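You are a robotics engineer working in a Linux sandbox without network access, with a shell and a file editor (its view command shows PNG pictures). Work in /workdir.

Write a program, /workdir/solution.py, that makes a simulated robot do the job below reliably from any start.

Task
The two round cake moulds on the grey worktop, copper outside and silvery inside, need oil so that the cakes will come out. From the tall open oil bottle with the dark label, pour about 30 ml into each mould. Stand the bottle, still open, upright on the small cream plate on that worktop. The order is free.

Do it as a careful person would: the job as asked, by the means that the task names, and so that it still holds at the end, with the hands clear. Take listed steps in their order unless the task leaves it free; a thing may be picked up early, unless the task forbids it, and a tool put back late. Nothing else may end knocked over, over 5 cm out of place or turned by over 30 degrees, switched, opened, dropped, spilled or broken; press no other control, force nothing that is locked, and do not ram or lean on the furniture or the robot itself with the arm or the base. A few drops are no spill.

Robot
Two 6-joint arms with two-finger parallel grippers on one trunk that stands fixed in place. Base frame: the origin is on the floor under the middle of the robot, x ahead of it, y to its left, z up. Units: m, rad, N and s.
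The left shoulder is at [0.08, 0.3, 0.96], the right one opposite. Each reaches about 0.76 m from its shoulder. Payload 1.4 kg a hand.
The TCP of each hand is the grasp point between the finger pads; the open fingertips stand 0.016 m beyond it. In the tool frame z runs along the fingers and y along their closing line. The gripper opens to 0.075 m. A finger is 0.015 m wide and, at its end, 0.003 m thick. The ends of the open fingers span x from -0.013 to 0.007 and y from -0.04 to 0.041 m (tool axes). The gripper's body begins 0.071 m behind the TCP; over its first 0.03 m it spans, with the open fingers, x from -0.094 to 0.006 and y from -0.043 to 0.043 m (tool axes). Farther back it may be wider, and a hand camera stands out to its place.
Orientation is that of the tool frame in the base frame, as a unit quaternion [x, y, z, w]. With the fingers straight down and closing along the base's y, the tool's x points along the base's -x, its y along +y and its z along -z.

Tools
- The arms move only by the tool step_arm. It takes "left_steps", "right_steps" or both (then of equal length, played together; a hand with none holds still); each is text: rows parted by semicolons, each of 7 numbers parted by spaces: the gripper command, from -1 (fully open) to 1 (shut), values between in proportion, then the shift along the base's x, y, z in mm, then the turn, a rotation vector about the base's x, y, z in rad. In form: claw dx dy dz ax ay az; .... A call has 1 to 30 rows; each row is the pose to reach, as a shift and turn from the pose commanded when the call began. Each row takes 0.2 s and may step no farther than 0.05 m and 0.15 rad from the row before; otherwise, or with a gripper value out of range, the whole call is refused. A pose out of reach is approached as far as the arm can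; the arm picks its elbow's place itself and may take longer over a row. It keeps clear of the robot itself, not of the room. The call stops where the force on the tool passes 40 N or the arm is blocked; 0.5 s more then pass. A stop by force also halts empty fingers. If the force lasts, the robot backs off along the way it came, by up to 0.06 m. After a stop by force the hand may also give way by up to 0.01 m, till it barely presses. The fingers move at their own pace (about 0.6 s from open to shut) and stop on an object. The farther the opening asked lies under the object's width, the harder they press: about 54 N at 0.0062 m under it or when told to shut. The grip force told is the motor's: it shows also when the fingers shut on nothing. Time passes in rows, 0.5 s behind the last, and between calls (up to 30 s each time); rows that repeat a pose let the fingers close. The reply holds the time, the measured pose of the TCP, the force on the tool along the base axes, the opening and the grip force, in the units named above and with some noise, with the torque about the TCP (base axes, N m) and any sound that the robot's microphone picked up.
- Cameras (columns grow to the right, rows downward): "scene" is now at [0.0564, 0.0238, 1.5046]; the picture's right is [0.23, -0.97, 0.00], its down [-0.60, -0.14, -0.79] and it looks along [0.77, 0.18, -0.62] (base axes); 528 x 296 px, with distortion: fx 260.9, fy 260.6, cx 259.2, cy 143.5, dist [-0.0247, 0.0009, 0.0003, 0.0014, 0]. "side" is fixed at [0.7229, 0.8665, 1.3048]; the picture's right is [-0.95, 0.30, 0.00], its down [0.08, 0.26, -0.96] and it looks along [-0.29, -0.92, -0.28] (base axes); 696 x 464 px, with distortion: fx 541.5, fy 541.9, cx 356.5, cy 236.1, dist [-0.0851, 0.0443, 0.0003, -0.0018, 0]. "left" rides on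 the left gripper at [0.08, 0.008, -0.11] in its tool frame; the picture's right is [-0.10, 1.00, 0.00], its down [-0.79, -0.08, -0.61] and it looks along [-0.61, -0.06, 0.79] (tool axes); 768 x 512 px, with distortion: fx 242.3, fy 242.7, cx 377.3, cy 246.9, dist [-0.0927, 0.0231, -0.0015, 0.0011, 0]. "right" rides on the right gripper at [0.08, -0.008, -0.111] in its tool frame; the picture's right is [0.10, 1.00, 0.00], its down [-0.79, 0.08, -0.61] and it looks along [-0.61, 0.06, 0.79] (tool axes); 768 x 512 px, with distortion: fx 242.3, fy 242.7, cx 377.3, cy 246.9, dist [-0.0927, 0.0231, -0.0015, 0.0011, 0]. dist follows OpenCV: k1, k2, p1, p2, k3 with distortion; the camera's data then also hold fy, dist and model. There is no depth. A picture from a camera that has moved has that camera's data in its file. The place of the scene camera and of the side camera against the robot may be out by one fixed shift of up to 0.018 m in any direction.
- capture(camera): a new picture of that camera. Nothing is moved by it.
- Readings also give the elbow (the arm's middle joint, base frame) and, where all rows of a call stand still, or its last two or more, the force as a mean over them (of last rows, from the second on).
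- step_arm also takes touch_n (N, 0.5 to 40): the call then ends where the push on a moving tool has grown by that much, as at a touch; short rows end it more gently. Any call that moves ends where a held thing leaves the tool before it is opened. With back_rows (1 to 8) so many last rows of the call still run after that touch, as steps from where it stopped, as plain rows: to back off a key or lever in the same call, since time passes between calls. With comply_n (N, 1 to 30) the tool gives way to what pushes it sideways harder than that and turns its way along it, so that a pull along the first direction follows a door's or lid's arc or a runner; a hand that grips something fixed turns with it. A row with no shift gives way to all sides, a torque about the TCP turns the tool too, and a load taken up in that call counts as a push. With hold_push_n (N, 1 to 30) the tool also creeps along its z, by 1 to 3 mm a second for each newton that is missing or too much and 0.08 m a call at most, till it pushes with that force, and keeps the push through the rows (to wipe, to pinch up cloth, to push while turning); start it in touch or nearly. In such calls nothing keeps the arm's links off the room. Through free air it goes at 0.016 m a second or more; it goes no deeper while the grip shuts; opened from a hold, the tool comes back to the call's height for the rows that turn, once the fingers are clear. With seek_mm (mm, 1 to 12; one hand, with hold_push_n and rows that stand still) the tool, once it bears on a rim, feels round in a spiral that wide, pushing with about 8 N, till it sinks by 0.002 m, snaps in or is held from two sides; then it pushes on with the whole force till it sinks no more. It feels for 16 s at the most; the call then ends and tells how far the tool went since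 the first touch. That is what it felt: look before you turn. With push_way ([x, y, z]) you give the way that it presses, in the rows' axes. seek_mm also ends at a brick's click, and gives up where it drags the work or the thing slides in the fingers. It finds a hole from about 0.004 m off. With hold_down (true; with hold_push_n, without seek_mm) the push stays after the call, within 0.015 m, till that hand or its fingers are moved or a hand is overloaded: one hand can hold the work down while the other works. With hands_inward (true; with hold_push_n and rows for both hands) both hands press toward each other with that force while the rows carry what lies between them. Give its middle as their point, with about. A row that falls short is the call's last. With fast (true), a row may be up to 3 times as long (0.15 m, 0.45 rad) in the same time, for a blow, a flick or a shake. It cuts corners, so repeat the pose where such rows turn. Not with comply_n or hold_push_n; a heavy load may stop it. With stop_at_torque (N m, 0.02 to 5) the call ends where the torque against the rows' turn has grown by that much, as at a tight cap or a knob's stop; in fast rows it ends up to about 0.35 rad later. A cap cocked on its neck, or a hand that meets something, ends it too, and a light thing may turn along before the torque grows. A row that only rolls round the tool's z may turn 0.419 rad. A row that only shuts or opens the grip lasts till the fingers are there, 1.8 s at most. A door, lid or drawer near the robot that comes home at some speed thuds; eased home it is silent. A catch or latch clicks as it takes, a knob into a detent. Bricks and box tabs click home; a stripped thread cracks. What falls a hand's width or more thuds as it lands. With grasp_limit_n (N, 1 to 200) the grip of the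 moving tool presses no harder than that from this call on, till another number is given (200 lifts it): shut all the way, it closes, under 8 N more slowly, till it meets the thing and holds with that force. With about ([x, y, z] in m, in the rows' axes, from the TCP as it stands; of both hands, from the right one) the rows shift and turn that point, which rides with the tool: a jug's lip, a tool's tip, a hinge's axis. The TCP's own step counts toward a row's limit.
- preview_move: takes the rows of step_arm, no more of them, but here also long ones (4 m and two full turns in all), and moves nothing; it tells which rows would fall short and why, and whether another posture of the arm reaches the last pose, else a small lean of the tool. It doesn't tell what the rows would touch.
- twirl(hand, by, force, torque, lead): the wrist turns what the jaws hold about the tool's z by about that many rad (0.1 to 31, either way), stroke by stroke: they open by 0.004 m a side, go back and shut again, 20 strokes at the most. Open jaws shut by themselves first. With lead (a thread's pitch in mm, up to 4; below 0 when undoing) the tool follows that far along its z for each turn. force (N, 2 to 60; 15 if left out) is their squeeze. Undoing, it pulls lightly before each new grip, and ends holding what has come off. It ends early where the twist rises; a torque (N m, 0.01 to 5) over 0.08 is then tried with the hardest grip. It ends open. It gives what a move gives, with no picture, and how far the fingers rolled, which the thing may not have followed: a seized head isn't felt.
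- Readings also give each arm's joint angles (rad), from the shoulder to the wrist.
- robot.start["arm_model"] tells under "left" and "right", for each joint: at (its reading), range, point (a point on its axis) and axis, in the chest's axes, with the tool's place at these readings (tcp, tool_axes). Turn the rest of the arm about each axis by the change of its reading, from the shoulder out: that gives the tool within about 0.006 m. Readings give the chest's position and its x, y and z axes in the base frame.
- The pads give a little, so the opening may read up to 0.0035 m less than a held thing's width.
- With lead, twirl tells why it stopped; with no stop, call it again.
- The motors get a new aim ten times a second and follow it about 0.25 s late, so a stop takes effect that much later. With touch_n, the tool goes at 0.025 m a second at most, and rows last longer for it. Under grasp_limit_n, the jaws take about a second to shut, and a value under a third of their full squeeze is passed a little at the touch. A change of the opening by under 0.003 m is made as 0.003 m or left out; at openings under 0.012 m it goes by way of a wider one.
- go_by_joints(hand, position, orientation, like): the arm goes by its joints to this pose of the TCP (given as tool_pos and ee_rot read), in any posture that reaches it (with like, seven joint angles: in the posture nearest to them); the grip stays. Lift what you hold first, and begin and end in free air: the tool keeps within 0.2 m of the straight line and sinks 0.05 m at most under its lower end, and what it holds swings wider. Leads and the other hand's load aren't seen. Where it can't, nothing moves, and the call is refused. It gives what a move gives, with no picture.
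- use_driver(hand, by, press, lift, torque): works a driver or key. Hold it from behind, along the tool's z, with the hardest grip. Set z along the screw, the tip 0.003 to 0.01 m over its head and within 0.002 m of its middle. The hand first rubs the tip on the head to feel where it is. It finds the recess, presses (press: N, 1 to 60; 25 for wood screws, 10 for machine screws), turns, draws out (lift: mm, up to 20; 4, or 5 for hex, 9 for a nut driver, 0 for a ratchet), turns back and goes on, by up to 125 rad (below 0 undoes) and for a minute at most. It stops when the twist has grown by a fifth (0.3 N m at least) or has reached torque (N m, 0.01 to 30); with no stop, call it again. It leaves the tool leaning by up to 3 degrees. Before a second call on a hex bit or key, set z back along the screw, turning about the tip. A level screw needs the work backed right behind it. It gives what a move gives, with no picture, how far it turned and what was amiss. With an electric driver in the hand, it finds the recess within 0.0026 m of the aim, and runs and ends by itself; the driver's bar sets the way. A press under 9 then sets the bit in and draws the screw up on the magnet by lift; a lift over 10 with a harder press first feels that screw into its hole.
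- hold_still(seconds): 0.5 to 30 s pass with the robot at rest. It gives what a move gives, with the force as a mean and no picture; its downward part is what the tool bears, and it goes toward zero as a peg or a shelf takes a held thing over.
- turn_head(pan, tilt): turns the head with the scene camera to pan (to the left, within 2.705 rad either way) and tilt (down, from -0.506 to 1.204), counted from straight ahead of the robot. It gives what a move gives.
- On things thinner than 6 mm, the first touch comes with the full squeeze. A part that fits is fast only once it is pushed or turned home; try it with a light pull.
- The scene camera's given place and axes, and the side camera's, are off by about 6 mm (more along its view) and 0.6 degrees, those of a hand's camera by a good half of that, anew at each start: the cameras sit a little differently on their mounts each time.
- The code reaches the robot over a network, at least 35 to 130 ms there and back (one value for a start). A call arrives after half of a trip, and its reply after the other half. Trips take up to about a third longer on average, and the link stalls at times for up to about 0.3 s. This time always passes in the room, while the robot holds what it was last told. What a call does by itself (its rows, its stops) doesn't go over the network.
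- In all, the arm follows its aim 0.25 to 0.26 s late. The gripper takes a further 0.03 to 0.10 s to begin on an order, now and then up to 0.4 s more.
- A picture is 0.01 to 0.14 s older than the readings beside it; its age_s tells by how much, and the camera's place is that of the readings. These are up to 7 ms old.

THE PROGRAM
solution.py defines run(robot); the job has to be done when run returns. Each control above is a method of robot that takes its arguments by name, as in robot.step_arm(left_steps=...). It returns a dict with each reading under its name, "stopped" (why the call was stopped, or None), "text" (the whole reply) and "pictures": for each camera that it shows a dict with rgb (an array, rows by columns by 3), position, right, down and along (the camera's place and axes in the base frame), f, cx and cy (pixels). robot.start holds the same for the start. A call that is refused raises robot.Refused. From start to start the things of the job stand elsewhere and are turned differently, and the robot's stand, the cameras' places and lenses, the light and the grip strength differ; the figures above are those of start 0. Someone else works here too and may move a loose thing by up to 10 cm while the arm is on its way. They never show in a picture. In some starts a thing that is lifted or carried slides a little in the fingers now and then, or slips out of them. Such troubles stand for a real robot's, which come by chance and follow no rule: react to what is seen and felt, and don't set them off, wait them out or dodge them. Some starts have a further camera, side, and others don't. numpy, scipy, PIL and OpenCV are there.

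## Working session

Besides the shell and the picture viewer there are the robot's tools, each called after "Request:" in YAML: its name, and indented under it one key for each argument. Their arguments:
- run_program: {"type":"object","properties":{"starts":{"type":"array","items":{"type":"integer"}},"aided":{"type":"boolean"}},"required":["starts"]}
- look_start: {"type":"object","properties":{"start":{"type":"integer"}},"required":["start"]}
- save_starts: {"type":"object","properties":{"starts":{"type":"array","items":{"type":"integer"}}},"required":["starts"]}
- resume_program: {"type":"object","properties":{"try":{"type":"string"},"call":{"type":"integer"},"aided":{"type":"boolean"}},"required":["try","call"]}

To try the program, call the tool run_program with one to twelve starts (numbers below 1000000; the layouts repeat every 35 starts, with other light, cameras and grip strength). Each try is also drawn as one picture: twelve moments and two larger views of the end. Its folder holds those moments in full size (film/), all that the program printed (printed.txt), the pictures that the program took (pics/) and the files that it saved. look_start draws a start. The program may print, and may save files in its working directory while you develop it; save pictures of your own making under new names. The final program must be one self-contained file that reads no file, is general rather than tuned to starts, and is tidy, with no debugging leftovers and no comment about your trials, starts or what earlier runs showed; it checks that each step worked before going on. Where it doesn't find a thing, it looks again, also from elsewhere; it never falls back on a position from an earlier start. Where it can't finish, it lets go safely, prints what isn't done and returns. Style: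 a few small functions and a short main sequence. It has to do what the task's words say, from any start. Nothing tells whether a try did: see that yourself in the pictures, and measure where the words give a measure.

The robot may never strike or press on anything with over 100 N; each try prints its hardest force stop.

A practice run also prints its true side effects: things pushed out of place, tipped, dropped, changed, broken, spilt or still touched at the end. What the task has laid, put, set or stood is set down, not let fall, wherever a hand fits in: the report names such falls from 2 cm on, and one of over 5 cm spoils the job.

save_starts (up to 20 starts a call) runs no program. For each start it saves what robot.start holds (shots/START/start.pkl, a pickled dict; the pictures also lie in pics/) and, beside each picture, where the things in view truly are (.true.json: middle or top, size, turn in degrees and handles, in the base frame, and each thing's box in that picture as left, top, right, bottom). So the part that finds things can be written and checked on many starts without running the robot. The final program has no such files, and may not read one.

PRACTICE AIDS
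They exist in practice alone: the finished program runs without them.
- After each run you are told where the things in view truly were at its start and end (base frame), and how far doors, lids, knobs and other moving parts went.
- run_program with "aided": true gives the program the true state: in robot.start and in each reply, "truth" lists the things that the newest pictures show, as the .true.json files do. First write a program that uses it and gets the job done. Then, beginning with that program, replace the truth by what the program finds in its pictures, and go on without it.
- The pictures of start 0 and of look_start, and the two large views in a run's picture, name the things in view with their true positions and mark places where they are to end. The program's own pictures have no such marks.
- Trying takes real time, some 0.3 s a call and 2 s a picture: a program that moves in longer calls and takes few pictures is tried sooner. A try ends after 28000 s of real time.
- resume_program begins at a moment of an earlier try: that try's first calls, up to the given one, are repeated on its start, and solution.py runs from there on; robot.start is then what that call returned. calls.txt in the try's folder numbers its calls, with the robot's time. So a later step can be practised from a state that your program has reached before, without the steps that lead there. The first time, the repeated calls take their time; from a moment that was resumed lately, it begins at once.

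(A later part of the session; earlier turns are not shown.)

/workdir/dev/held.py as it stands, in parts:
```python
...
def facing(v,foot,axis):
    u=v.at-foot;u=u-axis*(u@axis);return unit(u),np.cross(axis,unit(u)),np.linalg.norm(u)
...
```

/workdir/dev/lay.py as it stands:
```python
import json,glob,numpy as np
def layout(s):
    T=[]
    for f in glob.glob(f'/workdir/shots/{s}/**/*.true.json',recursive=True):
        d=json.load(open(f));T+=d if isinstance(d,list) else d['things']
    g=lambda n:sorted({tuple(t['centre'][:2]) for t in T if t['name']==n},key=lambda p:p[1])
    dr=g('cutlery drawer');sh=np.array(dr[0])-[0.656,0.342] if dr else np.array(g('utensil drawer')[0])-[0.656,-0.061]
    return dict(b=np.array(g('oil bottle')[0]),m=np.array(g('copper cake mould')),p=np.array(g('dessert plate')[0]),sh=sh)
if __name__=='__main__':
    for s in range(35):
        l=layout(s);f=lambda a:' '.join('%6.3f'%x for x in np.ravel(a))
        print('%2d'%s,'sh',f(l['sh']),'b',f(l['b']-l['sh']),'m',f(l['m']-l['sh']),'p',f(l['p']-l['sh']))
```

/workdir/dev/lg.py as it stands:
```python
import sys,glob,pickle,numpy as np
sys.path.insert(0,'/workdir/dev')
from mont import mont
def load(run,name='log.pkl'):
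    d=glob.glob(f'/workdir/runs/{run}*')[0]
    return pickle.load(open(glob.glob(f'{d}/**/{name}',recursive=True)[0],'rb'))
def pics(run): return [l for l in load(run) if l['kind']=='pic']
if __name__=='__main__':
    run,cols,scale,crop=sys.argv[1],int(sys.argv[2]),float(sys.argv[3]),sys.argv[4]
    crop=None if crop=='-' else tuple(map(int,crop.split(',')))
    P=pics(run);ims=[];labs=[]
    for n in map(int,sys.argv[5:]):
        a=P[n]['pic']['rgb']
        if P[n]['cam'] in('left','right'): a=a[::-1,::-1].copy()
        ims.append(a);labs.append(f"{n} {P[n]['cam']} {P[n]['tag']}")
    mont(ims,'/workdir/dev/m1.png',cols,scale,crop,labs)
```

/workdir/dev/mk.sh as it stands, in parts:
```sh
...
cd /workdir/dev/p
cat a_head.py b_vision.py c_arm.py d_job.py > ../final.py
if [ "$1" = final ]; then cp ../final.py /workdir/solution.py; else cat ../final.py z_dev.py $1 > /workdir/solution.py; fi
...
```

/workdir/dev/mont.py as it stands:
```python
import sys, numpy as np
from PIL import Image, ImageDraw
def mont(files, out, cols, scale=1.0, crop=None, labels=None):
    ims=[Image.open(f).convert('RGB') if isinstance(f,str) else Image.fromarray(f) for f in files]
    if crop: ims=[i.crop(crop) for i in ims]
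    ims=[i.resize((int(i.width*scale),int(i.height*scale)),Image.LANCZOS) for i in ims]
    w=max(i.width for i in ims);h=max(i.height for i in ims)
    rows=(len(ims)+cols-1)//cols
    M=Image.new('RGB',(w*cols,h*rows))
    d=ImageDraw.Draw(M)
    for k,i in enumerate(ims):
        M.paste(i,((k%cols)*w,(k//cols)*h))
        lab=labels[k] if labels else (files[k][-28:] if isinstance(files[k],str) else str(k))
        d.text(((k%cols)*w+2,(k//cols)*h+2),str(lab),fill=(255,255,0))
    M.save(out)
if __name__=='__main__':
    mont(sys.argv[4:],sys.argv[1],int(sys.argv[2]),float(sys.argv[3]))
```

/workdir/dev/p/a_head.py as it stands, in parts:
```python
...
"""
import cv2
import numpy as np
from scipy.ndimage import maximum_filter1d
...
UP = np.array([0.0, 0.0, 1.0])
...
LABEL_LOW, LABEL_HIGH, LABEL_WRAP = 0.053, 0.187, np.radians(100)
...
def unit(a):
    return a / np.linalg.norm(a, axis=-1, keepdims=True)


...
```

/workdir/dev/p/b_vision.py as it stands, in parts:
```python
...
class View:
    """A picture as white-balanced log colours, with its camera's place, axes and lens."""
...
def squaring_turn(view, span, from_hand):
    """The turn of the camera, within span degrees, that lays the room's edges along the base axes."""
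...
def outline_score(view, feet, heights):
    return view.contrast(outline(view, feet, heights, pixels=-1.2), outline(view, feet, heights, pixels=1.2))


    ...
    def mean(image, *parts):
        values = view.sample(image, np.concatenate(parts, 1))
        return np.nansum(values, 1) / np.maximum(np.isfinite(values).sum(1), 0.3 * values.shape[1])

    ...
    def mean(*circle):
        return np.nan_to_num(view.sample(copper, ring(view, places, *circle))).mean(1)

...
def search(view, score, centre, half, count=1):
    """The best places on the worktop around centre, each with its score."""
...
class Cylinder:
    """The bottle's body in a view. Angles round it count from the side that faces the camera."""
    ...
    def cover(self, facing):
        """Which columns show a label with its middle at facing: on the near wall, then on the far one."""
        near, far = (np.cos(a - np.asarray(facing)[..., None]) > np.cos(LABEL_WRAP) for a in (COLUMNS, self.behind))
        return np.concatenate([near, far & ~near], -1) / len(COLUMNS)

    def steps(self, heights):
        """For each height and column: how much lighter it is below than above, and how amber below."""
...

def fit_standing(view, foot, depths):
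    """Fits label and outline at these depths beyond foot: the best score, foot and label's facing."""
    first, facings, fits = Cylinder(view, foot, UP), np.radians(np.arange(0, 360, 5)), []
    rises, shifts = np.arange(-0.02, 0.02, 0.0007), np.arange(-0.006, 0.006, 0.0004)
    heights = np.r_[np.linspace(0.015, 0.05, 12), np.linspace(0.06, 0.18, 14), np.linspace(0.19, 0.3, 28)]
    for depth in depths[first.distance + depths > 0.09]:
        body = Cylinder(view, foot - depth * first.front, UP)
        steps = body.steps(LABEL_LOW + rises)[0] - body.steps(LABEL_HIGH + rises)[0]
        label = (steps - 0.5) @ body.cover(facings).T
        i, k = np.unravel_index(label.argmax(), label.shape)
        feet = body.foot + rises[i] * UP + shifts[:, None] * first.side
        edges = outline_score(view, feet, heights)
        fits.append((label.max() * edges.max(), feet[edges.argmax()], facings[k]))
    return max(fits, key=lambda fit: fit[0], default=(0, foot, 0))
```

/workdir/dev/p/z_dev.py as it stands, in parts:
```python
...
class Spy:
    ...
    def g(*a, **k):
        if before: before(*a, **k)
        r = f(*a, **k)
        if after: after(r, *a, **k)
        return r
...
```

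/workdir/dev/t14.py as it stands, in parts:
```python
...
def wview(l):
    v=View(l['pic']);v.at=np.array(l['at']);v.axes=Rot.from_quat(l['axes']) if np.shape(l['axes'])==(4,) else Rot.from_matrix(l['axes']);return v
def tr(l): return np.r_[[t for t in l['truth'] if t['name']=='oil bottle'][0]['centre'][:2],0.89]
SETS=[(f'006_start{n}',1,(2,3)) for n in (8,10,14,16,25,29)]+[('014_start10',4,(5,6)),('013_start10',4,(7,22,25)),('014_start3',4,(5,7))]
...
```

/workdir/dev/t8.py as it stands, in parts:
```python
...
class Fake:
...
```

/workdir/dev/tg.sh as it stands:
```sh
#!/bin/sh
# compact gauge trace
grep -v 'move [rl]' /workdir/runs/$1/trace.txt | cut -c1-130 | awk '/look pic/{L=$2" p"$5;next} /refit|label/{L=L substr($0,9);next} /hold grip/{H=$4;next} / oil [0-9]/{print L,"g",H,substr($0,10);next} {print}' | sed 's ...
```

```bash
cd /workdir; sh dev/tg.sh 015_start10; echo; sh dev/tg.sh 015_start3 | tail -30; echo; cat runs/015_start29/trace.txt | cut -c1-200
```

```text
 9.4 mount [-4.2 -4.8 -0.5]
 9.4 == survey
 11.5 search pic 1 bottle_score 0.589 -0.021 e[12. 11.] 0.48
 11.5 search pic 2 plate_score 0.569 -0.180 e[ 8. 10.] 0.93
 11.5 search pic 3 mould_score 0.580 0.110 e[10. 10.] 0.91 0.606 0.294 e[11. 10.] 0.90
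 18.6 search pic 4 plate_score 0.567 -0.192 e[ 6. -2.] 0.92
 18.6 search pic 4 mould_score 0.571 0.102 e[1. 2.] 0.62
 18.6 search pic 4 mould_score 0.599 0.287 e[4. 3.] 0.54
 18.6 == pick_up
 22.1 standing e [ 7. -0.2] z 0.8941 phi 160 sc 0.80
 25.7 standing e [ 5.2 -0.5] z 0.8947 phi 160 sc 0.79
 29.4 standing e [4.1 1.3] z 0.8953 phi 200 sc 0.71
c25 p9 refit 0.43 [ 0.2 -3.5] [0.1 7.1] label -0.0725 0.37/0.05 g 125.5 oil 150.6 0.38/0.04
c27 p10 refit 0.36 [ 0.4 -4.1] [0. 7.9] label -0.0724 0.37/0.04 g 125.4 oil 150.1 0.51/0.04
 52.6 LEFT 150.3
 62.9 c32 DASH aim 93.83 True lag 34 7.5
c34 p12 refit 0.38 [ 0.7 -5.6] [0. 7.9] label -0.0728 0.39/0.07 g 125.9 oil 123.4 0.32/0.04
c36 p13 refit 0.35 [ 0.5 -5.6] [-0. 8.2] label -0.0728 0.37/0.08 g 125.8 oil 124.7 0.40/0.03
 69.2 LEFT 124.0
 79.0 c40 DASH aim 93.93 True lag 34 7.3
c42 p14 refit 0.50 [ 0.4 -5.3] [0.2 7.1] label -0.0725 0.40/0.09 g 125.5 oil 117.8 0.37/0.02
c44 p15 refit 0.35 [ 0.5 -5.8] [-0. 8.2] label -0.0729 0.40/0.07 g 125.9 oil 117.8 0.40/0.03
 85.2 LEFT 117.8
 95.0 c48 DASH aim 95.75 True lag 32 7.0
c50 p16 refit 0.59 [ 0.6 -4.8] [0.2 6.9] label -0.0729 0.43/0.12 g 125.9 oil 89.3 0.38/0.01
c52 p17 refit 0.36 [ 0.9 -5.8] [0. 7.9] label -0.0727 0.57/0.08 g 125.7 oil 89.6 0.39/0.02
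 101.4 LEFT 89.4
 111.2 c56 DASH aim 94.68 True lag 31 6.7
c58 p18 refit 0.56 [ 0.4 -4.9] [-0. 6.6] label -0.0726 0.44/0.11 g 125.6 oil 88.2 0.37/0.01
c60 p19 refit 0.43 [ 0.9 -5.9] [0.1 7.2] label -0.0722 0.58/0.05 g 125.3 oil 86.9 0.39/0.01
 117.3 LEFT 87.6
 127.1 c64 DASH aim 96.03 True lag 32 6.7
c66 p20 refit 0.57 [ 0.7 -6.7] [0.2 7.1] label -0.0730 0.53/0.10 g 126.1 oil 77.4 0.38/0.04
c68 p21 refit 0.48 [ 1.1 -7.6] [0.1 7.4] label -0.0730 0.62/0.09 g 126.1 oil 79.8 0.35/0.03
 133.6 LEFT 78.6
 143.4 c72 DASH aim 97.13 True lag 30 6.5
c74 p22 refit 0.54 [ 0.9 -8.4] [0.2 6.8] label -0.0699 0.63/0.08 g 123.0 oil 63.1 0.34/0.01
c76 p23 refit 0.48 [ 0.9 -8.6] [0.1 7.1] label -0.0700 0.66/0.06 g 123.0 oil 70.0 0.34/0.02
c78 p24 refit 0.58 [ 0.7 -7.6] [0.3 6. ] label -0.0699 0.43/0.13 g 122.8 oil 64.5 0.31/0.02
 152.6 LEFT 63.8

 9.2 mount [-3. -2. -2.5]
 9.2 == survey
 11.2 search pic 1 bottle_score 0.636 -0.003 e[ 6. -13.] 0.50
 11.2 search pic 2 plate_score 0.546 -0.177 e[ 0. -13.] 0.95
 11.2 search pic 3 mould_score 0.574 0.139 e[ 4. -11.] 0.94 0.594 0.322 e[ 4. -8.] 0.84
 18.4 search pic 4 plate_score 0.557 -0.161 e[11. 3.] 0.94
 18.4 search pic 4 mould_score 0.576 0.153 e[6. 3.] 0.65
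 18.4 search pic 4 mould_score 0.597 0.334 e[7. 4.] 0.54
 18.4 == pick_up
 21.4 standing e [ 7.8 -2.3] z 0.8892 phi 0 sc 0.73
 24.8 standing e [ 5.6 -1.4] z 0.8891 phi 0 sc 0.85
 28.2 standing e [ 5.5 -2.7] z 0.8897 phi 0 sc 0.83
c25 p9 refit 0.50 [-1.5 1.8] [0.2 5.7] label -0.0746 0.73/0.09 g 127.6 oil 120.7 0.14/0.08
c27 p10 refit 0.43 [-1.2 1.4] [-0.1 4.8] label -0.0811 0.74/0.50 g 134.2 oil 121.8 0.16/0.06
 50.5 LEFT 121.3
 60.4 c32 DASH aim 94.85 True lag 30 6.2
c34 p12 refit 0.56 [-1.2 1.6] [-0.2 5.2] label -0.0832 0.74/0.50 g 136.2 oil 103.3 0.13/0.04
c36 p13 refit 0.47 [-0.8 1.1] [-0.2 6.2] label -0.0827 0.77/0.50 g 135.8 oil 102.2 0.14/0.06
 66.4 LEFT 102.8
 75.7 c40 DASH aim 94.67 True lag 28 5.9
c42 p14 refit 0.52 [-1.1 1.9] [-0.3 5.2] label -0.0826 0.75/0.47 g 135.6 oil 94.6 0.14/0.04
c44 p15 refit 0.45 [-1.1 1.1] [-0.3 6. ] label -0.0829 0.79/0.47 g 136.0 oil 94.3 0.17/0.05
 82.0 LEFT 94.5
 91.3 c48 DASH aim 96.57 True lag 29 6.0
 94.7 TROUBLE the bottle has slid in the fingers

   3.1 c1 move l 0 0.260 0.460 0.970 err [-3.2 -1.7 -1.3] [-1.1  0.8  0.1] dq [-0.3  0.4  0.1  0.8 -0.4 -0.3] lag  4  0.9 op 75.0
   5.4 c2 move r 0 0.310 -0.360 0.980 err [-3.5  2.2 -1.7] [ 0.8  1.1 -0.2] dq [-0.1  0.3  0.2  0.7 -0.6  0.2] lag  4  0.9 op 75.0
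   9.2 c3 move r 0 0.330 -0.400 1.100 err [ 0.2 -2.6 -2.3] [-0.6 -0.1  0. ] dq [-0.3  0.3  0.3 -0.2  0.  -0.9] lag  3  1.3 op 75.0
   9.2 mount [-3.5 -3.5  0.2]
   9.2 c4 look pic 0 bias [2.9 0.4 0.7]  ([0.71, -0.204, 1.059], 0, [0.89, 1.228])
   9.2 == survey
  11.2    search pic 1 bottle_score 0.717 -0.208 e[ 7. -4.] 0.42
  11.2    search pic 2 plate_score 0.558 -0.332 e[ 4. -7.] 0.92
  11.2    search pic 3 mould_score 0.597 0.175 e[ 7. -5.] 0.95 0.577 -0.006 e[ 7. -6.] 0.92
  16.9 c9 move r 0 0.390 -0.278 1.110 err [-0.6  0.9 -0. ] [ 0.3 -0.3  0.1] dq [-0.  -0.4  0.5 -0.4 -0.3  0.2] lag  5  1.3 op 75.0
  16.9 c10 look pic 4 bias [2.7 1.  0. ]  ([0.71, -0.204, 1.059], 0, [0.89, 1.228])
  16.9    search pic 4 plate_score 0.543 -0.323 e[-11.   2.] 0.89
  16.9    search pic 4 mould_score 0.555 0.004 e[-15.   4.] 0.63
  16.9    search pic 4 mould_score 0.579 0.189 e[-11.   9.] 0.47
  16.9 == pick_up
  19.9 c11 move r 0 0.490 -0.219 1.032 err [ 0.3 -1.2 -1. ] [ 0.1  0.3 -0.3] dq [-0.1  0.1 -0.2  0.4  0.1  0.2] lag  6  1.0 op 75.0
  19.9 c12 look pic 5 bias [2.9 0.9 0.3]  ([0.71, -0.204, 1.059], 0, [0.89, 1.228])
  19.9    standing e [60.9  4.4] z 0.8976 phi 45 sc 0.31
  19.9 TROUBLE the bottle isn't where it was
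```

```bash
cd /workdir; python dev/lg.py 015_start29 2 0.9 - 4 5; cp dev/m1.png dev/m2.png; python dev/lg.py 015_start3 2 0.9 - 9 10 15 17; tail -5 runs/015_start3/trace.txt | cut -c1-220
```

```text
  94.7 c49 move r 1 0.514 -0.200 1.130 err [ 2.   2.4 -1.6] [-0.2  0.3  0.3] dq [ 0.1  0.5 -0.4  0.3 -0.2  0. ] lag 28  5.6 op 59.5
  94.7 c50 look pic 16 bias [-1.8  0.9  1. ] [-0.3  0.4  0.4] ([0.508, -0.172, 1.147], 51, [1.007, 1.287])
  94.7    refit 0.51 [-1.2 -0.4] [-0.2  5.4]
  94.7    label -0.0875 0.80/0.49
  94.7 TROUBLE the bottle has slid in the fingersTraceback (most recent call last):
  File "/workdir/dev/lg.py", line 13, in <module>
    a=P[n]['pic']['rgb']
      ~^^^
IndexError: list index out of range
```

View /workdir/dev/m2.png

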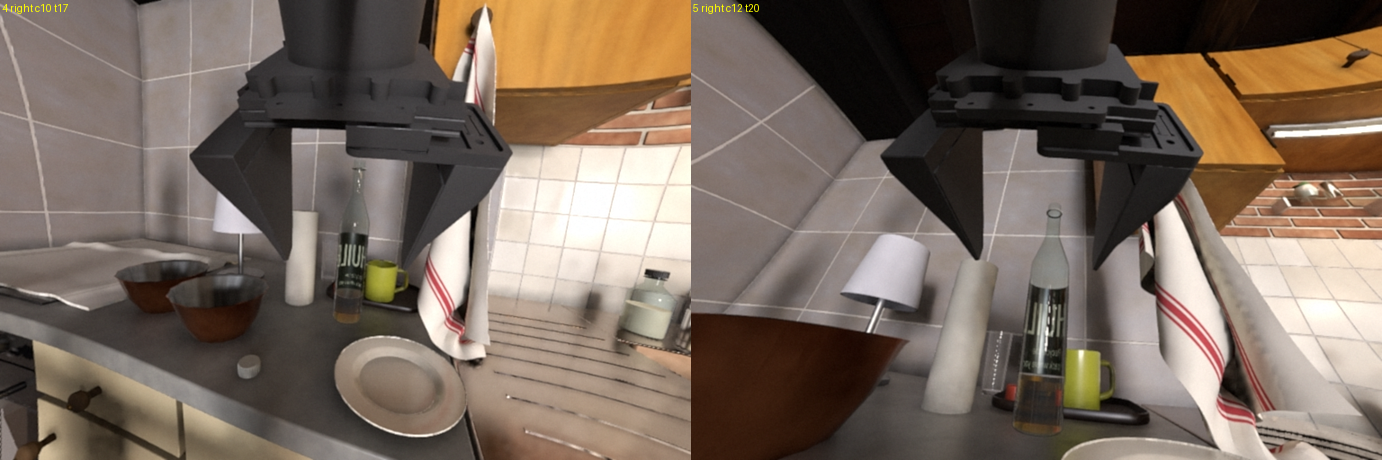

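View /workdir/dev/m1.png

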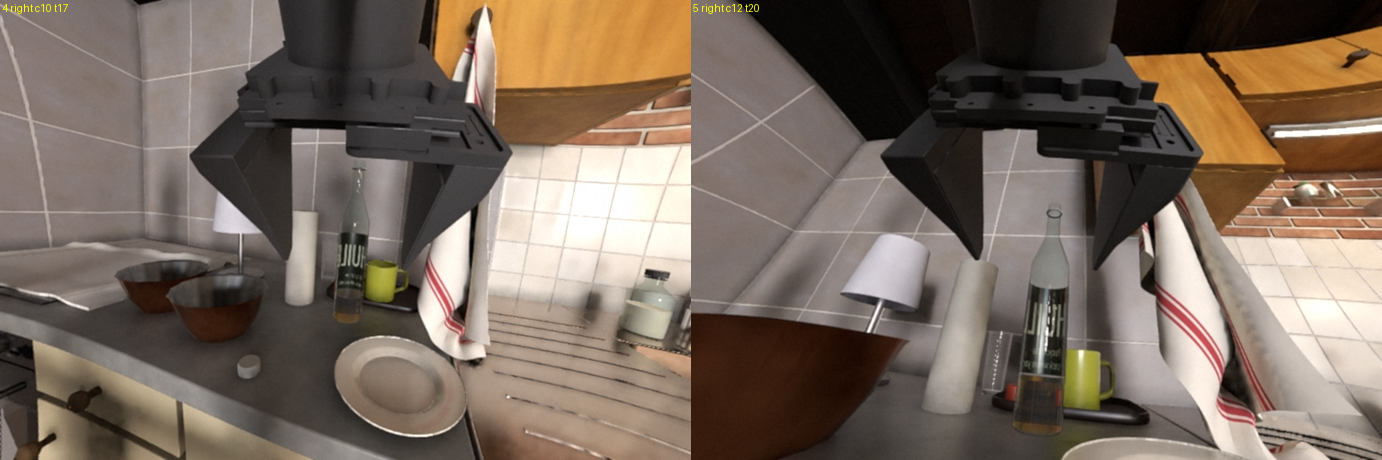

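```bash
cd /workdir; cat dev/t14.py | head -40; head -12 dev/t8.py; python dev/lg.py 015_start3 2 0.9 - 9 10 15 16
```

```text
exec(open('/workdir/dev/t8.py').read().split('for n in (8')[0])
def wview(l):
    v=View(l['pic']);v.at=np.array(l['at']);v.axes=Rot.from_quat(l['axes']) if np.shape(l['axes'])==(4,) else Rot.from_matrix(l['axes']);return v
def tr(l): return np.r_[[t for t in l['truth'] if t['name']=='oil bottle'][0]['centre'][:2],0.89]
SETS=[(f'006_start{n}',1,(2,3)) for n in (8,10,14,16,25,29)]+[('014_start10',4,(5,6)),('013_start10',4,(7,22,25)),('014_start3',4,(5,7))]
if __name__=='__main__':
  for run,o,ks in SETS:
    P=pics(run);v=wview(P[o]);T=tr(P[o])
    print(run,'over',*['%s %.2f'%((p-T)[:2]*1e3,s) for p,s in search(v,bottle_score,T+[0.01,0.01,0],(0.1,0.1))])
    for k in ks:
        v=wview(P[k]);T=tr(P[k]);u=unit((T-v.at)*[1,1,0]);out=[]
        for d in (-0.06,0,0.06):
            t=time.process_time();f,phi,sc=fit_standing(v,T+d*u);t=time.process_time()-t
            b=Cylinder(v,f,UP);lab=((b.steps(np.array([LABEL_LOW]))[0]-b.steps(np.array([LABEL_HIGH]))[0]-0.5)@b.cover(phi))[0]
            e=outline_score(v,f[None],np.r_[np.linspace(0.015,0.05,12),np.linspace(0.19,0.33,40)])[0]
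            out.append('%4.0f %.2f %.2f %.2f'%((f-T)@u*1e3,sc,lab,e))
        print('   ',k,' | '.join(out),'t%.1f'%t, *['%s %.2f'%((p-T)[:2]*1e3,s) for p,s in search(v,bottle_score,T+[0.01,0.01,0],(0.1,0.1))])
import sys,pickle,numpy as np,time
sys.path.insert(0,'/workdir/dev')
from lg import load,pics
from lay import layout
for f in 'a_head b_vision c_arm'.split(): exec(open(f'/workdir/dev/p/{f}.py').read())
np.set_printoptions(precision=1,suppress=True,linewidth=170)
class Fake:
    def __init__(s,n): s.start=pickle.load(open(f'/workdir/shots/{n}/start.pkl','rb'))
    def capture(s,camera): return {'pictures':{camera:s.pic}}
for n in (8,10,14,16,25,29):
    rb=Fake(n);A=Arm(rb,'right');lay=layout(n);T=[np.r_[p,0.89] for p in (lay['b'],*lay['m'],lay['p'])]
    for l in load(f'006_start{n}'):
```

View /workdir/dev/m1.png

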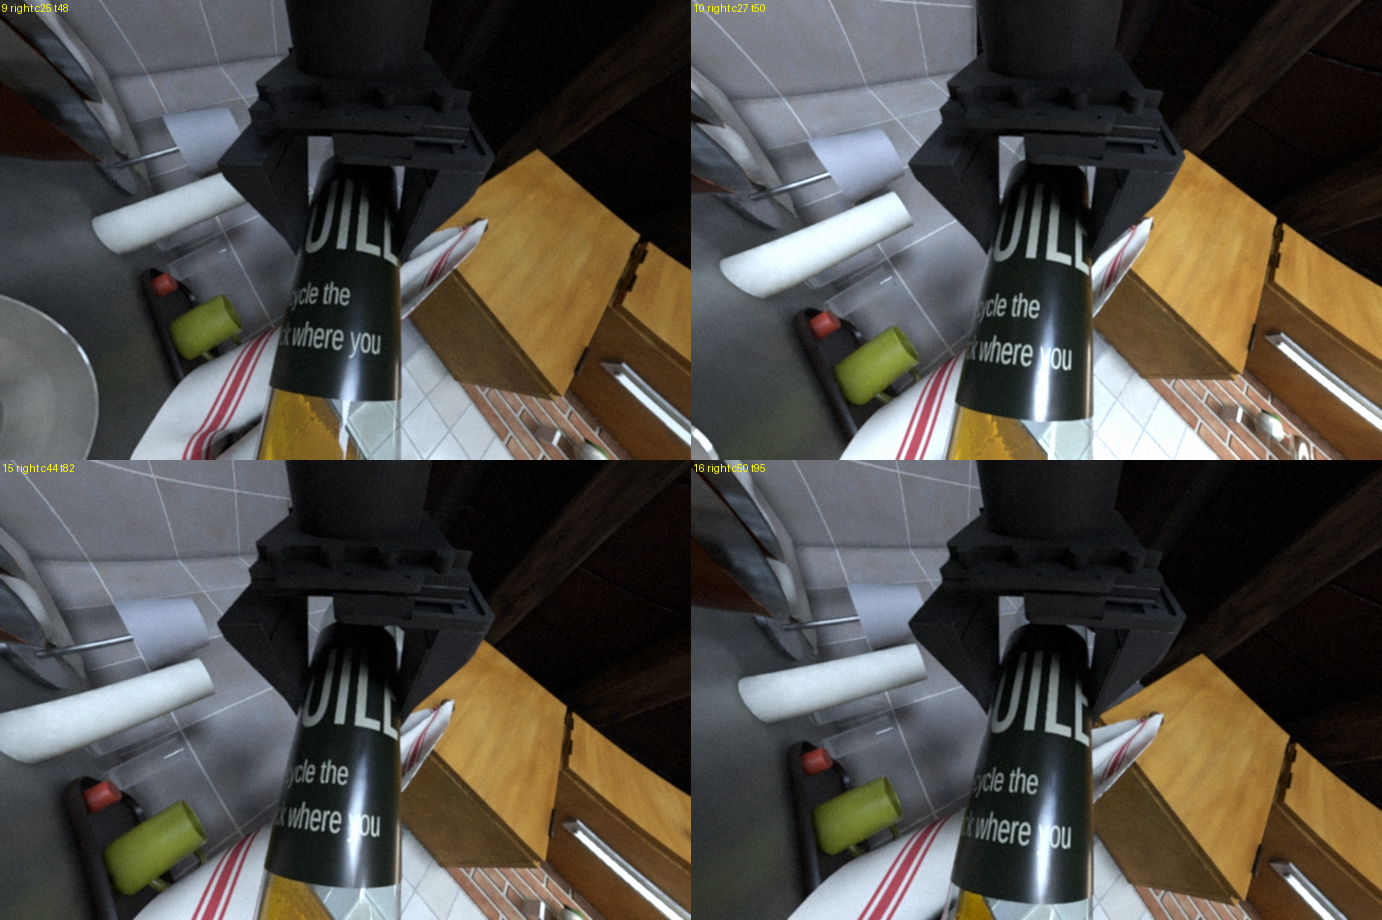

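```bash
cd /workdir; cat > dev/t15.py <<'EOF'
exec(open('/workdir/dev/t14.py').read().split("if __name__")[0])
SETS+= [('015_start29',4,(5,)),('015_start10',4,(5,6,7)),('015_start3',4,(5,6,7))]
def parts(v,f,phi):
    b=Cylinder(v,f,UP);lab=((b.steps(np.array([LABEL_LOW]))[0]-b.steps(np.array([LABEL_HIGH]))[0]-0.5)@b.cover(phi))[0]
    e=[outline_score(v,f[None],h)[0] for h in (np.linspace(0.015,0.05,12), np.linspace(0.06,0.18,14), np.linspace(0.19,0.22,8),np.linspace(0.22,0.33,28))]
    return 'lab %.2f edges '%lab+' '.join('%.2f'%x for x in e)
if __name__=='__main__':
  for run,o,ks in SETS:
    P=pics(run)
    for k in ks:
        v=wview(P[k]);T=tr(P[k]);u=unit((T-v.at)*[1,1,0]);out=[]
        for d in (-0.062,0,0.062):
            sc,f,phi=fit_standing(v,T+d*u,np.arange(-0.02,0.02,0.002))
            out.append('%4.0f z%3.0f %3.0f %.2f %s'%((f-T)@u*1e3,(f[2]-.89)*1e3,np.degrees(phi),sc,parts(v,f,phi)))
        print(run[:3],run[9:],k,'d%.2f'%np.linalg.norm((T-v.at)[:2]),' | '.join(out))
EOF
python dev/t15.py
```

```text
006 8 2 d0.31  -68 z-19  55 0.20 lab 0.44 edges 0.12 0.49 0.43 0.21 |   -6 z  9  40 0.49 lab 0.63 edges 0.91 0.71 0.78 0.75 |   78 z  4 265 -0.08 lab -0.07 edges 0.80 0.84 0.92 0.23
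006 8 3 d0.18  -44 z 11 265 -0.03 lab -0.13 edges 0.35 0.48 0.22 0.25 |   -6 z  9  50 0.29 lab 0.64 edges 0.66 0.68 0.92 0.69 |   80 z  5 265 0.13 lab 0.25 edges 0.54 0.81 0.81 0.50
006 10 2 d0.25  -46 z  9 140 0.05 lab -0.07 edges 0.55 0.44 0.09 0.29 |    4 z  4 155 0.83 lab 1.00 edges 0.73 0.95 0.74 0.84 |   64 z  4   0 0.46 lab 0.82 edges 0.68 0.79 0.69 0.40
006 10 3 d0.18  -44 z 12  70 0.03 lab 0.13 edges 0.42 0.50 0.05 0.22 |    6 z  6 165 0.73 lab 0.98 edges 0.70 0.84 0.60 0.63 |   64 z  6   0 0.36 lab 0.72 edges 0.47 0.93 0.74 0.09
006 14 2 d0.31  -50 z-18  75 0.08 lab 0.06 edges 0.17 0.63 0.41 0.49 |   -2 z  2  70 0.48 lab 0.63 edges 0.91 0.63 0.78 0.74 |   42 z 20  65 0.13 lab 0.15 edges 0.81 0.66 0.60 0.36
006 14 3 d0.19  -62 z  2 235 0.02 lab 0.04 edges 0.08 0.19 0.07 0.26 |   -2 z  2  70 0.52 lab 0.70 edges 0.76 0.60 0.87 0.87 |   62 z -3  55 0.03 lab 0.08 edges 0.41 0.69 0.76 0.38
006 16 2 d0.33  -50 z -5 295 0.17 lab 0.25 edges 0.40 0.62 0.49 0.25 |  -10 z 10 315 0.76 lab 0.94 edges 0.92 0.94 0.90 0.82 |   42 z  4 165 0.04 lab 0.02 edges 0.87 0.83 0.88 0.18
006 16 3 d0.21  -44 z-17 295 0.12 lab -0.06 edges 0.07 0.55 0.84 0.50 |  -10 z 10   0 0.98 lab 1.04 edges 0.92 0.95 0.96 0.93 |   46 z  9   0 0.10 lab 0.18 edges 0.61 0.82 0.92 0.33
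006 25 2 d0.32  -58 z  4 260 0.06 lab 0.13 edges 0.60 0.49 0.11 0.15 |    0 z -1 260 0.67 lab 0.80 edges 0.88 0.88 0.83 0.80 |   46 z -6 275 0.13 lab 0.17 edges 0.68 0.74 0.64 0.23
006 25 3 d0.20  -44 z  2 265 0.02 lab -0.07 edges 0.41 0.53 0.13 0.29 |    0 z -2 260 0.66 lab 0.76 edges 0.80 0.92 0.93 0.89 |   52 z -5 280 0.15 lab 0.33 edges 0.66 0.58 0.53 0.24
006 29 2 d0.28  -54 z -5 135 0.05 lab 0.01 edges 0.21 0.54 0.32 0.19 |   10 z 20 165 0.28 lab 0.39 edges 0.84 0.93 0.50 0.54 |   66 z 20 310 0.13 lab 0.28 edges 0.76 0.84 0.56 0.14
006 29 3 d0.21  -54 z-12 130 0.07 lab -0.04 edges 0.09 0.82 0.64 0.32 |   -4 z 16 165 0.18 lab 0.27 edges 0.92 0.74 0.70 0.76 |   52 z 14  90 0.06 lab 0.04 edges 0.67 0.89 0.83 0.10
014 10 5 d0.28  -44 z-12 220 0.07 lab 0.09 edges 0.20 0.55 0.43 0.24 |    6 z  5 165 0.74 lab 1.03 edges 0.73 0.99 0.68 0.60 |   62 z  4   0 0.49 lab 0.84 edges 0.70 0.78 0.68 0.39
014 10 6 d0.19  -44 z 14  70 0.04 lab 0.09 edges 0.58 0.60 0.06 0.28 |    4 z  4 200 0.68 lab 0.96 edges 0.74 0.90 0.59 0.74 |   62 z  4  40 0.37 lab 0.75 edges 0.56 0.86 0.69 0.16
013 10 7 d0.18  -74 z 12  75 0.03 lab 0.10 edges 0.27 0.23 0.24 0.36 |    4 z  4 160 0.69 lab 0.94 edges 0.76 0.74 0.78 0.57 |   62 z  4   0 0.38 lab 0.74 edges 0.63 0.89 0.79 0.11
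013 10 22 d0.26  -52 z-14 145 0.15 lab 0.35 edges 0.15 0.61 0.41 0.27 |   -2 z  4 165 0.62 lab 0.83 edges 0.78 0.95 0.67 0.69 |   56 z  4   0 0.31 lab 0.56 edges 0.69 0.95 0.57 0.24
013 10 25 d0.19  -44 z-19 225 0.11 lab 0.07 edges 0.12 0.60 0.51 0.40 |   -2 z  4 155 0.60 lab 0.82 edges 0.74 0.77 0.94 0.57 |   56 z  4   0 0.25 lab 0.50 edges 0.42 0.75 0.83 0.26
014 3 5 d0.34  -48 z  0 140 0.16 lab 0.36 edges 0.55 0.58 0.23 0.35 |    6 z -0  45 0.58 lab 0.80 edges 0.89 0.91 0.69 0.65 |   62 z 20 320 0.26 lab 0.46 edges 0.73 0.85 0.55 0.32
014 3 7 d0.19  -54 z -0 230 0.04 lab -0.00 edges 0.21 0.26 0.11 0.46 |    4 z -1  45 0.66 lab 0.90 edges 0.84 0.93 0.88 0.80 |   52 z -5 270 0.11 lab 0.19 edges 0.55 0.88 0.95 0.47
015 29 5 d0.34  -80 z-19 225 0.04 lab 0.07 edges 0.26 0.68 0.30 0.15 |   12 z  9 165 0.49 lab 0.81 edges 0.87 0.97 0.35 0.48 |   66 z  8   0 0.35 lab 0.66 edges 0.83 0.92 0.51 0.17
015 10 5 d0.32  -44 z 10  55 0.06 lab 0.17 edges 0.45 0.52 0.22 0.16 |    6 z  4 165 0.75 lab 0.99 edges 0.74 0.98 0.69 0.73 |   62 z  4   0 0.50 lab 0.88 edges 0.69 0.98 0.67 0.23
015 10 6 d0.24  -44 z 11  60 0.04 lab 0.13 edges 0.50 0.57 0.15 0.19 |    4 z  4 165 0.75 lab 0.98 edges 0.66 0.90 0.77 0.83 |   62 z  4   0 0.43 lab 0.78 edges 0.79 0.74 0.61 0.18
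015 10 7 d0.17  -66 z 12 285 0.04 lab 0.09 edges 0.22 0.28 0.27 0.33 |    4 z  5 200 0.72 lab 1.00 edges 0.59 0.83 0.81 0.54 |   62 z  4   0 0.37 lab 0.70 edges 0.61 0.91 0.75 0.11
015 3 5 d0.32  -50 z -0 140 0.17 lab 0.32 edges 0.70 0.72 0.20 0.32 |    6 z -1  50 0.58 lab 0.82 edges 0.89 0.91 0.74 0.69 |   62 z 20   0 0.30 lab 0.53 edges 0.70 0.73 0.53 0.36
015 3 6 d0.25  -54 z -0 130 0.10 lab 0.24 edges 0.39 0.49 0.17 0.25 |    6 z -0  45 0.69 lab 0.94 edges 0.89 0.90 0.82 0.80 |   42 z 20 310 0.18 lab 0.33 edges 0.65 0.87 0.47 0.50
015 3 7 d0.18  -72 z  5  80 0.06 lab 0.14 edges 0.19 0.30 0.37 0.62 |    4 z -0  50 0.49 lab 0.87 edges 0.84 0.94 0.89 0.83 |   72 z -5 270 0.12 lab 0.24 edges 0.59 0.74 0.86 0.48
```

```bash
cd /workdir; cat dev/t13.py; cat dev/lay.py | head -30
```

```text
exec(open('/workdir/dev/t8.py').read().split('for n in (8')[0])
c=np.array([0.67,0,0.89]);rows=[]
for n in range(40):
    lay=layout(n);T=np.r_[lay['b'],0.89]
    h=View(Fake(n).start['pictures']['scene']);h.axes=Rot.from_rotvec(squaring_turn(h,4,False))*h.axes
    B=search(h,bottle_score,c,(0.2,0.52),2)
    print(n,'%s %.2f/%.2f'%((B[0][0]-T)[:2].round(3)*1e3,B[0][1],B[1][1]),end=' | ')
print()
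for run,n,k in [(f'006_start{n}',n,0) for n in (8,10,14,16,25,29)]+[('014_start10',10,1),('013_start10',10,1),('014_start3',3,1)]:
    lay=layout(n);T=np.r_[lay['b'],0.89]
    h=View(pics(run)[k]['pic']);h.axes=Rot.from_rotvec(squaring_turn(h,4,False))*h.axes
    B=search(h,bottle_score,c,(0.2,0.52),2);M=search(h,mould_score,np.r_[lay['m'][0],0.89],(0.04,0.04))[0][0]-np.r_[lay['m'][0],0.89]
    print(n,'%s %.2f/%.2f'%((B[0][0]-T-M)[:2].round(3)*1e3,B[0][1],B[1][1]),end=' | ')
import json,glob,numpy as np
def layout(s):
    T=[]
    for f in glob.glob(f'/workdir/shots/{s}/**/*.true.json',recursive=True):
        d=json.load(open(f));T+=d if isinstance(d,list) else d['things']
    g=lambda n:sorted({tuple(t['centre'][:2]) for t in T if t['name']==n},key=lambda p:p[1])
    dr=g('cutlery drawer');sh=np.array(dr[0])-[0.656,0.342] if dr else np.array(g('utensil drawer')[0])-[0.656,-0.061]
    return dict(b=np.array(g('oil bottle')[0]),m=np.array(g('copper cake mould')),p=np.array(g('dessert plate')[0]),sh=sh)
if __name__=='__main__':
    for s in range(35):
        l=layout(s);f=lambda a:' '.join('%6.3f'%x for x in np.ravel(a))
        print('%2d'%s,'sh',f(l['sh']),'b',f(l['b']-l['sh']),'m',f(l['m']-l['sh']),'p',f(l['p']-l['sh']))
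```

```bash
cd /workdir; cat > dev/t16.py <<'EOF'
exec(open('/workdir/dev/t8.py').read().split('for n in (8')[0])
E=[]
for n in range(40):
    lay=layout(n);g=lambda p:np.r_[p,0.89]
    h=View(Fake(n).start['pictures']['scene']);h.axes=Rot.from_rotvec(squaring_turn(h,4,False))*h.axes
    e=[(search(h,f,g(p),(0.04,0.04))[0][0]-g(p))[:2]*1e3 for f,p in ((bottle_score,lay['b']),(plate_score,lay['p']),(mould_score,lay['m'][0]),(mould_score,lay['m'][1]))]
    E.append(e)
E=np.array(E)
print('raw mean',E.mean(0).ravel(),'\nstd',E.std(0).ravel())
for k,nm in ((1,'plate'),(2,'m0'),(3,'m1')):
    d=E[:,k]-E[:,0];print(nm,'median',np.median(d,0),'mad',1.48*np.median(abs(d-np.median(d,0)),0),'worst',np.sort(np.linalg.norm(d-np.median(d,0),axis=1))[-6:])
print(np.sort(np.linalg.norm(E[:,2],axis=1))[-8:])
EOF
python dev/t16.py; python dev/lay.py | cut -c1-110
```

```text
raw mean [ 6.5 -0.4  4.8  0.2  8.4  0.6  7.4  2.5] 
std [ 9.6  7.9  9.2  8.3  9.7  8.8  9.5 10.8]
plate median [-2.   0.5] mad [3.  3.7] worst [6.  6.1 6.5 6.8 7.2 7.4]
m0 median [1.5 0.5] mad [3.7 2.2] worst [4.7 4.9 5.1 6.  7.1 7.9]
m1 median [1. 3.] mad [2.2 4.4] worst [ 8.1  8.9 11.2 13.9 14.  14. ]
[17.  17.7 19.  19.8 22.5 24.1 24.4 42.5]
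 0 sh  0.000  0.000 b  0.660  0.017 m  0.570  0.150  0.590  0.330 p  0.563 -0.149
 1 sh  0.000 -0.200 b  0.630  0.010 m  0.548  0.146  0.590  0.330 p  0.570 -0.143
 2 sh  0.000 -0.200 b  0.590  0.011 m  0.570  0.150  0.590  0.330 p  0.566 -0.164
 3 sh  0.000  0.000 b  0.630  0.010 m  0.570  0.150  0.590  0.330 p  0.546 -0.164
 4 sh  0.000 -0.100 b  0.630  0.010 m  0.570  0.150  0.590  0.330 p  0.523 -0.151
 5 sh  0.100 -0.100 b  0.616  0.015 m  0.562  0.145  0.590  0.330 p  0.516 -0.171
 6 sh  0.000 -0.150 b  0.602  0.014 m  0.570  0.150  0.590  0.330 p  0.535 -0.173
 7 sh  0.100 -0.100 b  0.630  0.010 m  0.570  0.150  0.590  0.330 p  0.564 -0.163
 8 sh  0.050 -0.150 b  0.708 -0.039 m  0.570  0.150  0.590  0.330 p  0.550 -0.123
 9 sh  0.050 -0.150 b  0.630  0.010 m  0.570  0.150  0.590  0.330 p  0.560 -0.130
10 sh  0.000 -0.050 b  0.577  0.018 m  0.570  0.150  0.595  0.334 p  0.561 -0.140
11 sh  0.100 -0.100 b  0.669  0.008 m  0.570  0.150  0.590  0.330 p  0.521 -0.102
12 sh  0.000 -0.050 b  0.630  0.010 m  0.605  0.141  0.590  0.330 p  0.559 -0.163
13 sh  0.100 -0.100 b  0.597  0.013 m  0.570  0.150  0.600  0.335 p  0.561 -0.170
14 sh  0.000  0.000 b  0.589 -0.005 m  0.570  0.150  0.590  0.330 p  0.552 -0.163
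15 sh  0.050 -0.200 b  0.644  0.011 m  0.570  0.150  0.590  0.330 p  0.533 -0.168
16 sh  0.100 -0.200 b  0.607  0.003 m  0.528  0.157  0.602  0.334 p  0.555 -0.172
17 sh  0.000 -0.100 b  0.630  0.010 m  0.570  0.150  0.590  0.330 p  0.557 -0.165
18 sh  0.000 -0.150 b  0.655  0.013 m  0.570  0.150  0.590  0.330 p  0.589 -0.159
19 sh  0.000 -0.050 b  0.698 -0.034 m  0.549  0.146  0.596  0.339 p  0.526 -0.155
20 sh  0.100 -0.150 b  0.614  0.017 m  0.570  0.150  0.590  0.330 p  0.536 -0.157
21 sh  0.100 -0.150 b  0.585  0.014 m  0.570  0.150  0.590  0.330 p  0.566 -0.166
22 sh  0.000 -0.100 b  0.657  0.008 m  0.570  0.150  0.590  0.330 p  0.585 -0.144
23 sh  0.050 -0.200 b  0.630  0.010 m  0.570  0.150  0.590  0.330 p  0.532 -0.161
24 sh  0.050 -0.150 b  0.630  0.010 m  0.570  0.150  0.590  0.330 p  0.564 -0.149
25 sh  0.000 -0.200 b  0.583 -0.008 m  0.570  0.150  0.590  0.330 p  0.545 -0.168
26 sh  0.000 -0.050 b  0.630  0.010 m  0.570  0.150  0.614  0.337 p  0.555 -0.168
27 sh  0.050 -0.100 b  0.569  0.014 m  0.570  0.150  0.590  0.330 p  0.547 -0.146
28 sh  0.000 -0.100 b  0.646  0.012 m  0.608  0.145  0.590  0.330 p  0.577 -0.170
29 sh  0.000 -0.150 b  0.710 -0.054 m  0.570  0.150  0.590  0.330 p  0.554 -0.175
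30 sh  0.000 -0.150 b  0.630  0.010 m  0.570  0.150  0.590  0.330 p  0.532 -0.176
31 sh  0.000 -0.050 b  0.630  0.010 m  0.535  0.148  0.590  0.330 p  0.550 -0.168
32 sh  0.050  0.000 b  0.653  0.009 m  0.570  0.150  0.590  0.330 p  0.538 -0.173
33 sh  0.000 -0.150 b  0.663  0.014 m  0.570  0.150  0.590  0.330 p  0.571 -0.156
34 sh  0.000 -0.150 b  0.673  0.004 m  0.570  0.150  0.590  0.330 p  0.521 -0.107
```

```bash
cd /workdir/dev/p; cp -r ../p ../p_015; python - <<'EOF'
import re
s=open('b_vision.py').read()
a=s.index('def fit_standing')
s=s[:a]+'''def fit_standing(view, guess, depths, sides):
    """Fits label and outline at these offsets beyond and beside guess: the best score, foot and label's facing."""
    first, facings, fits = Cylinder(view, guess, UP), np.radians(np.arange(0, 360, 5)), []
    rises, shifts = np.arange(-0.022, 0.022, 0.0007), np.arange(-0.005, 0.005, 0.0004)
    heights = np.r_[np.linspace(0.015, 0.05, 12), np.linspace(0.06, 0.18, 14), np.linspace(0.19, 0.3, 28)]
    for depth, side in product(depths[first.distance + depths > 0.09], sides):
        body = Cylinder(view, guess - depth * first.front + side * first.side, UP)
        steps = body.steps(LABEL_LOW + rises)[0] - body.steps(LABEL_HIGH + rises)[0]
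        label = (steps - 0.5) @ body.cover(facings).T
        i, k = np.unravel_index(label.argmax(), label.shape)
        feet = body.foot + rises[i] * UP + shifts[:, None] * body.side
        edges = outline_score(view, feet, heights)
        fits.append((label.max() * edges.max(), feet[edges.argmax()], facings[k]))
    return max(fits, key=lambda fit: fit[0], default=(0, guess, 0))
'''
open('b_vision.py','w').write(s)
s=open('a_head.py').read()
s=s.replace('import cv2\n','from itertools import product\n\nimport cv2\n',1)
open('a_head.py','w').write(s)
EOF
cd /workdir; cat > dev/t17.py <<'EOF'
exec(open('/workdir/dev/t14.py').read().split("if __name__")[0])
SETS+= [('015_start29',4,(5,)),('015_start10',4,(5,7)),('015_start3',4,(5,7))]
rng=np.random.default_rng(0)
for run,o,ks in SETS:
    P=pics(run)
    for k in ks:
        v=wview(P[k]);T=tr(P[k]);out=[]
        for i in range(2):
            g=T+np.r_[rng.uniform(-.018,.018,2),0];t=time.process_time()
            sc,f,phi=fit_standing(v,g,np.arange(-0.11,0.07,0.003),np.arange(-0.018,0.02,0.009))
            sc,f,phi=fit_standing(v,f,np.arange(-0.004,0.004,0.0007),[0]);t=time.process_time()-t
            out.append('%s %3.0f %.2f'%((f-T)*1e3,np.degrees(phi),sc))
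        print(run[:3],run[9:],k,' | '.join(out),'t%.1f'%t)
EOF
python dev/t17.py
```

```text
006 8 2 [-5.8 -0.5  8.5]  40 0.49 | [-6.3 -0.5  8.5]  40 0.49 t4.0
006 8 3 [-5.8 -4.5  9.2]  40 0.53 | [-6.1 -4.5  9.2]  40 0.50 t3.9
006 10 2 [5.5 2.1 5. ] 160 0.83 | [5.5 2.2 5. ] 160 0.83 t4.0
006 10 3 [5.5 1.1 5.7] 160 0.69 | [5.5 1.1 5.7] 160 0.69 t3.9
006 14 2 [-3.  -0.4  1.5]  70 0.48 | [-2.7 -0.2  1.5]  70 0.48 t4.2
006 14 3 [-1.1 -1.8  2.2]  65 0.53 | [-0.6 -1.5  2.2]  65 0.54 t4.3
006 16 2 [-11.    1.    9.9]   0 0.87 | [-10.8   1.3   9.9]   0 0.88 t4.1
006 16 3 [-10.   -1.1   9.9]   0 0.96 | [-9.5 -1.1  9.9]   0 0.98 t4.3
006 25 2 [-1.2 -0.2 -1.3] 260 0.66 | [ 0.  -0.3 -0.6] 260 0.66 t4.2
006 25 3 [ 0.8 -1.9 -1.3] 260 0.69 | [ 0.3 -1.9 -1.3] 260 0.69 t4.2
006 29 2 [13.   1.7 21.8] 165 0.55 | [13.2  1.8 21.8] 165 0.55 t4.3
006 29 3 [-12.8   0.  -23.7] 290 0.15 | [-12.4   0.4 -23.7] 285 0.15 t4.1
014 10 5 [ 5.8 -0.9  5. ] 160 0.79 | [ 5.3 -1.1  5. ] 160 0.78 t4.0
014 10 6 [ 5.3 -2.3  5. ] 155 0.76 | [ 5.6 -2.4  5. ] 165 0.82 t3.9
013 10 7 [3.8 1.6 5. ] 160 0.68 | [3.6 1.7 5. ] 160 0.69 t3.6
013 10 22 [-1.2 -2.6  4.3] 155 0.64 | [-1.4 -2.4  4.3] 155 0.64 t4.1
013 10 25 [-1.6 -1.1  4.3] 155 0.62 | [-1.5 -1.1  4.3] 155 0.62 t3.8
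014 3 5 [ 6.9 -2.3  0.1]   0 0.65 | [ 6.8 -2.2  0.1]   0 0.65 t4.0
014 3 7 [ 5.1 -1.5 -1.3]   0 0.84 | [ 5.4 -1.1 -1.3]   0 0.84 t3.9
015 29 5 [12.7 -4.7  8.5] 165 0.54 | [12.4 -4.7  8.5] 165 0.54 t4.3
015 10 5 [ 8.1 -0.1  4.3] 160 0.80 | [ 7.8 -0.2  4.3] 160 0.80 t4.3
015 10 7 [4.  1.4 5. ] 160 0.73 | [4.  1.3 5. ] 160 0.73 t3.8
015 3 5 [ 7.1 -2.3 -1.3]   0 0.73 | [ 6.7 -2.3 -1.3]   0 0.73 t4.0
015 3 7 [ 5.5 -2.5  0.1]  45 0.61 | [ 6.1 -2.4  0.1]   0 0.82 t4.2
```

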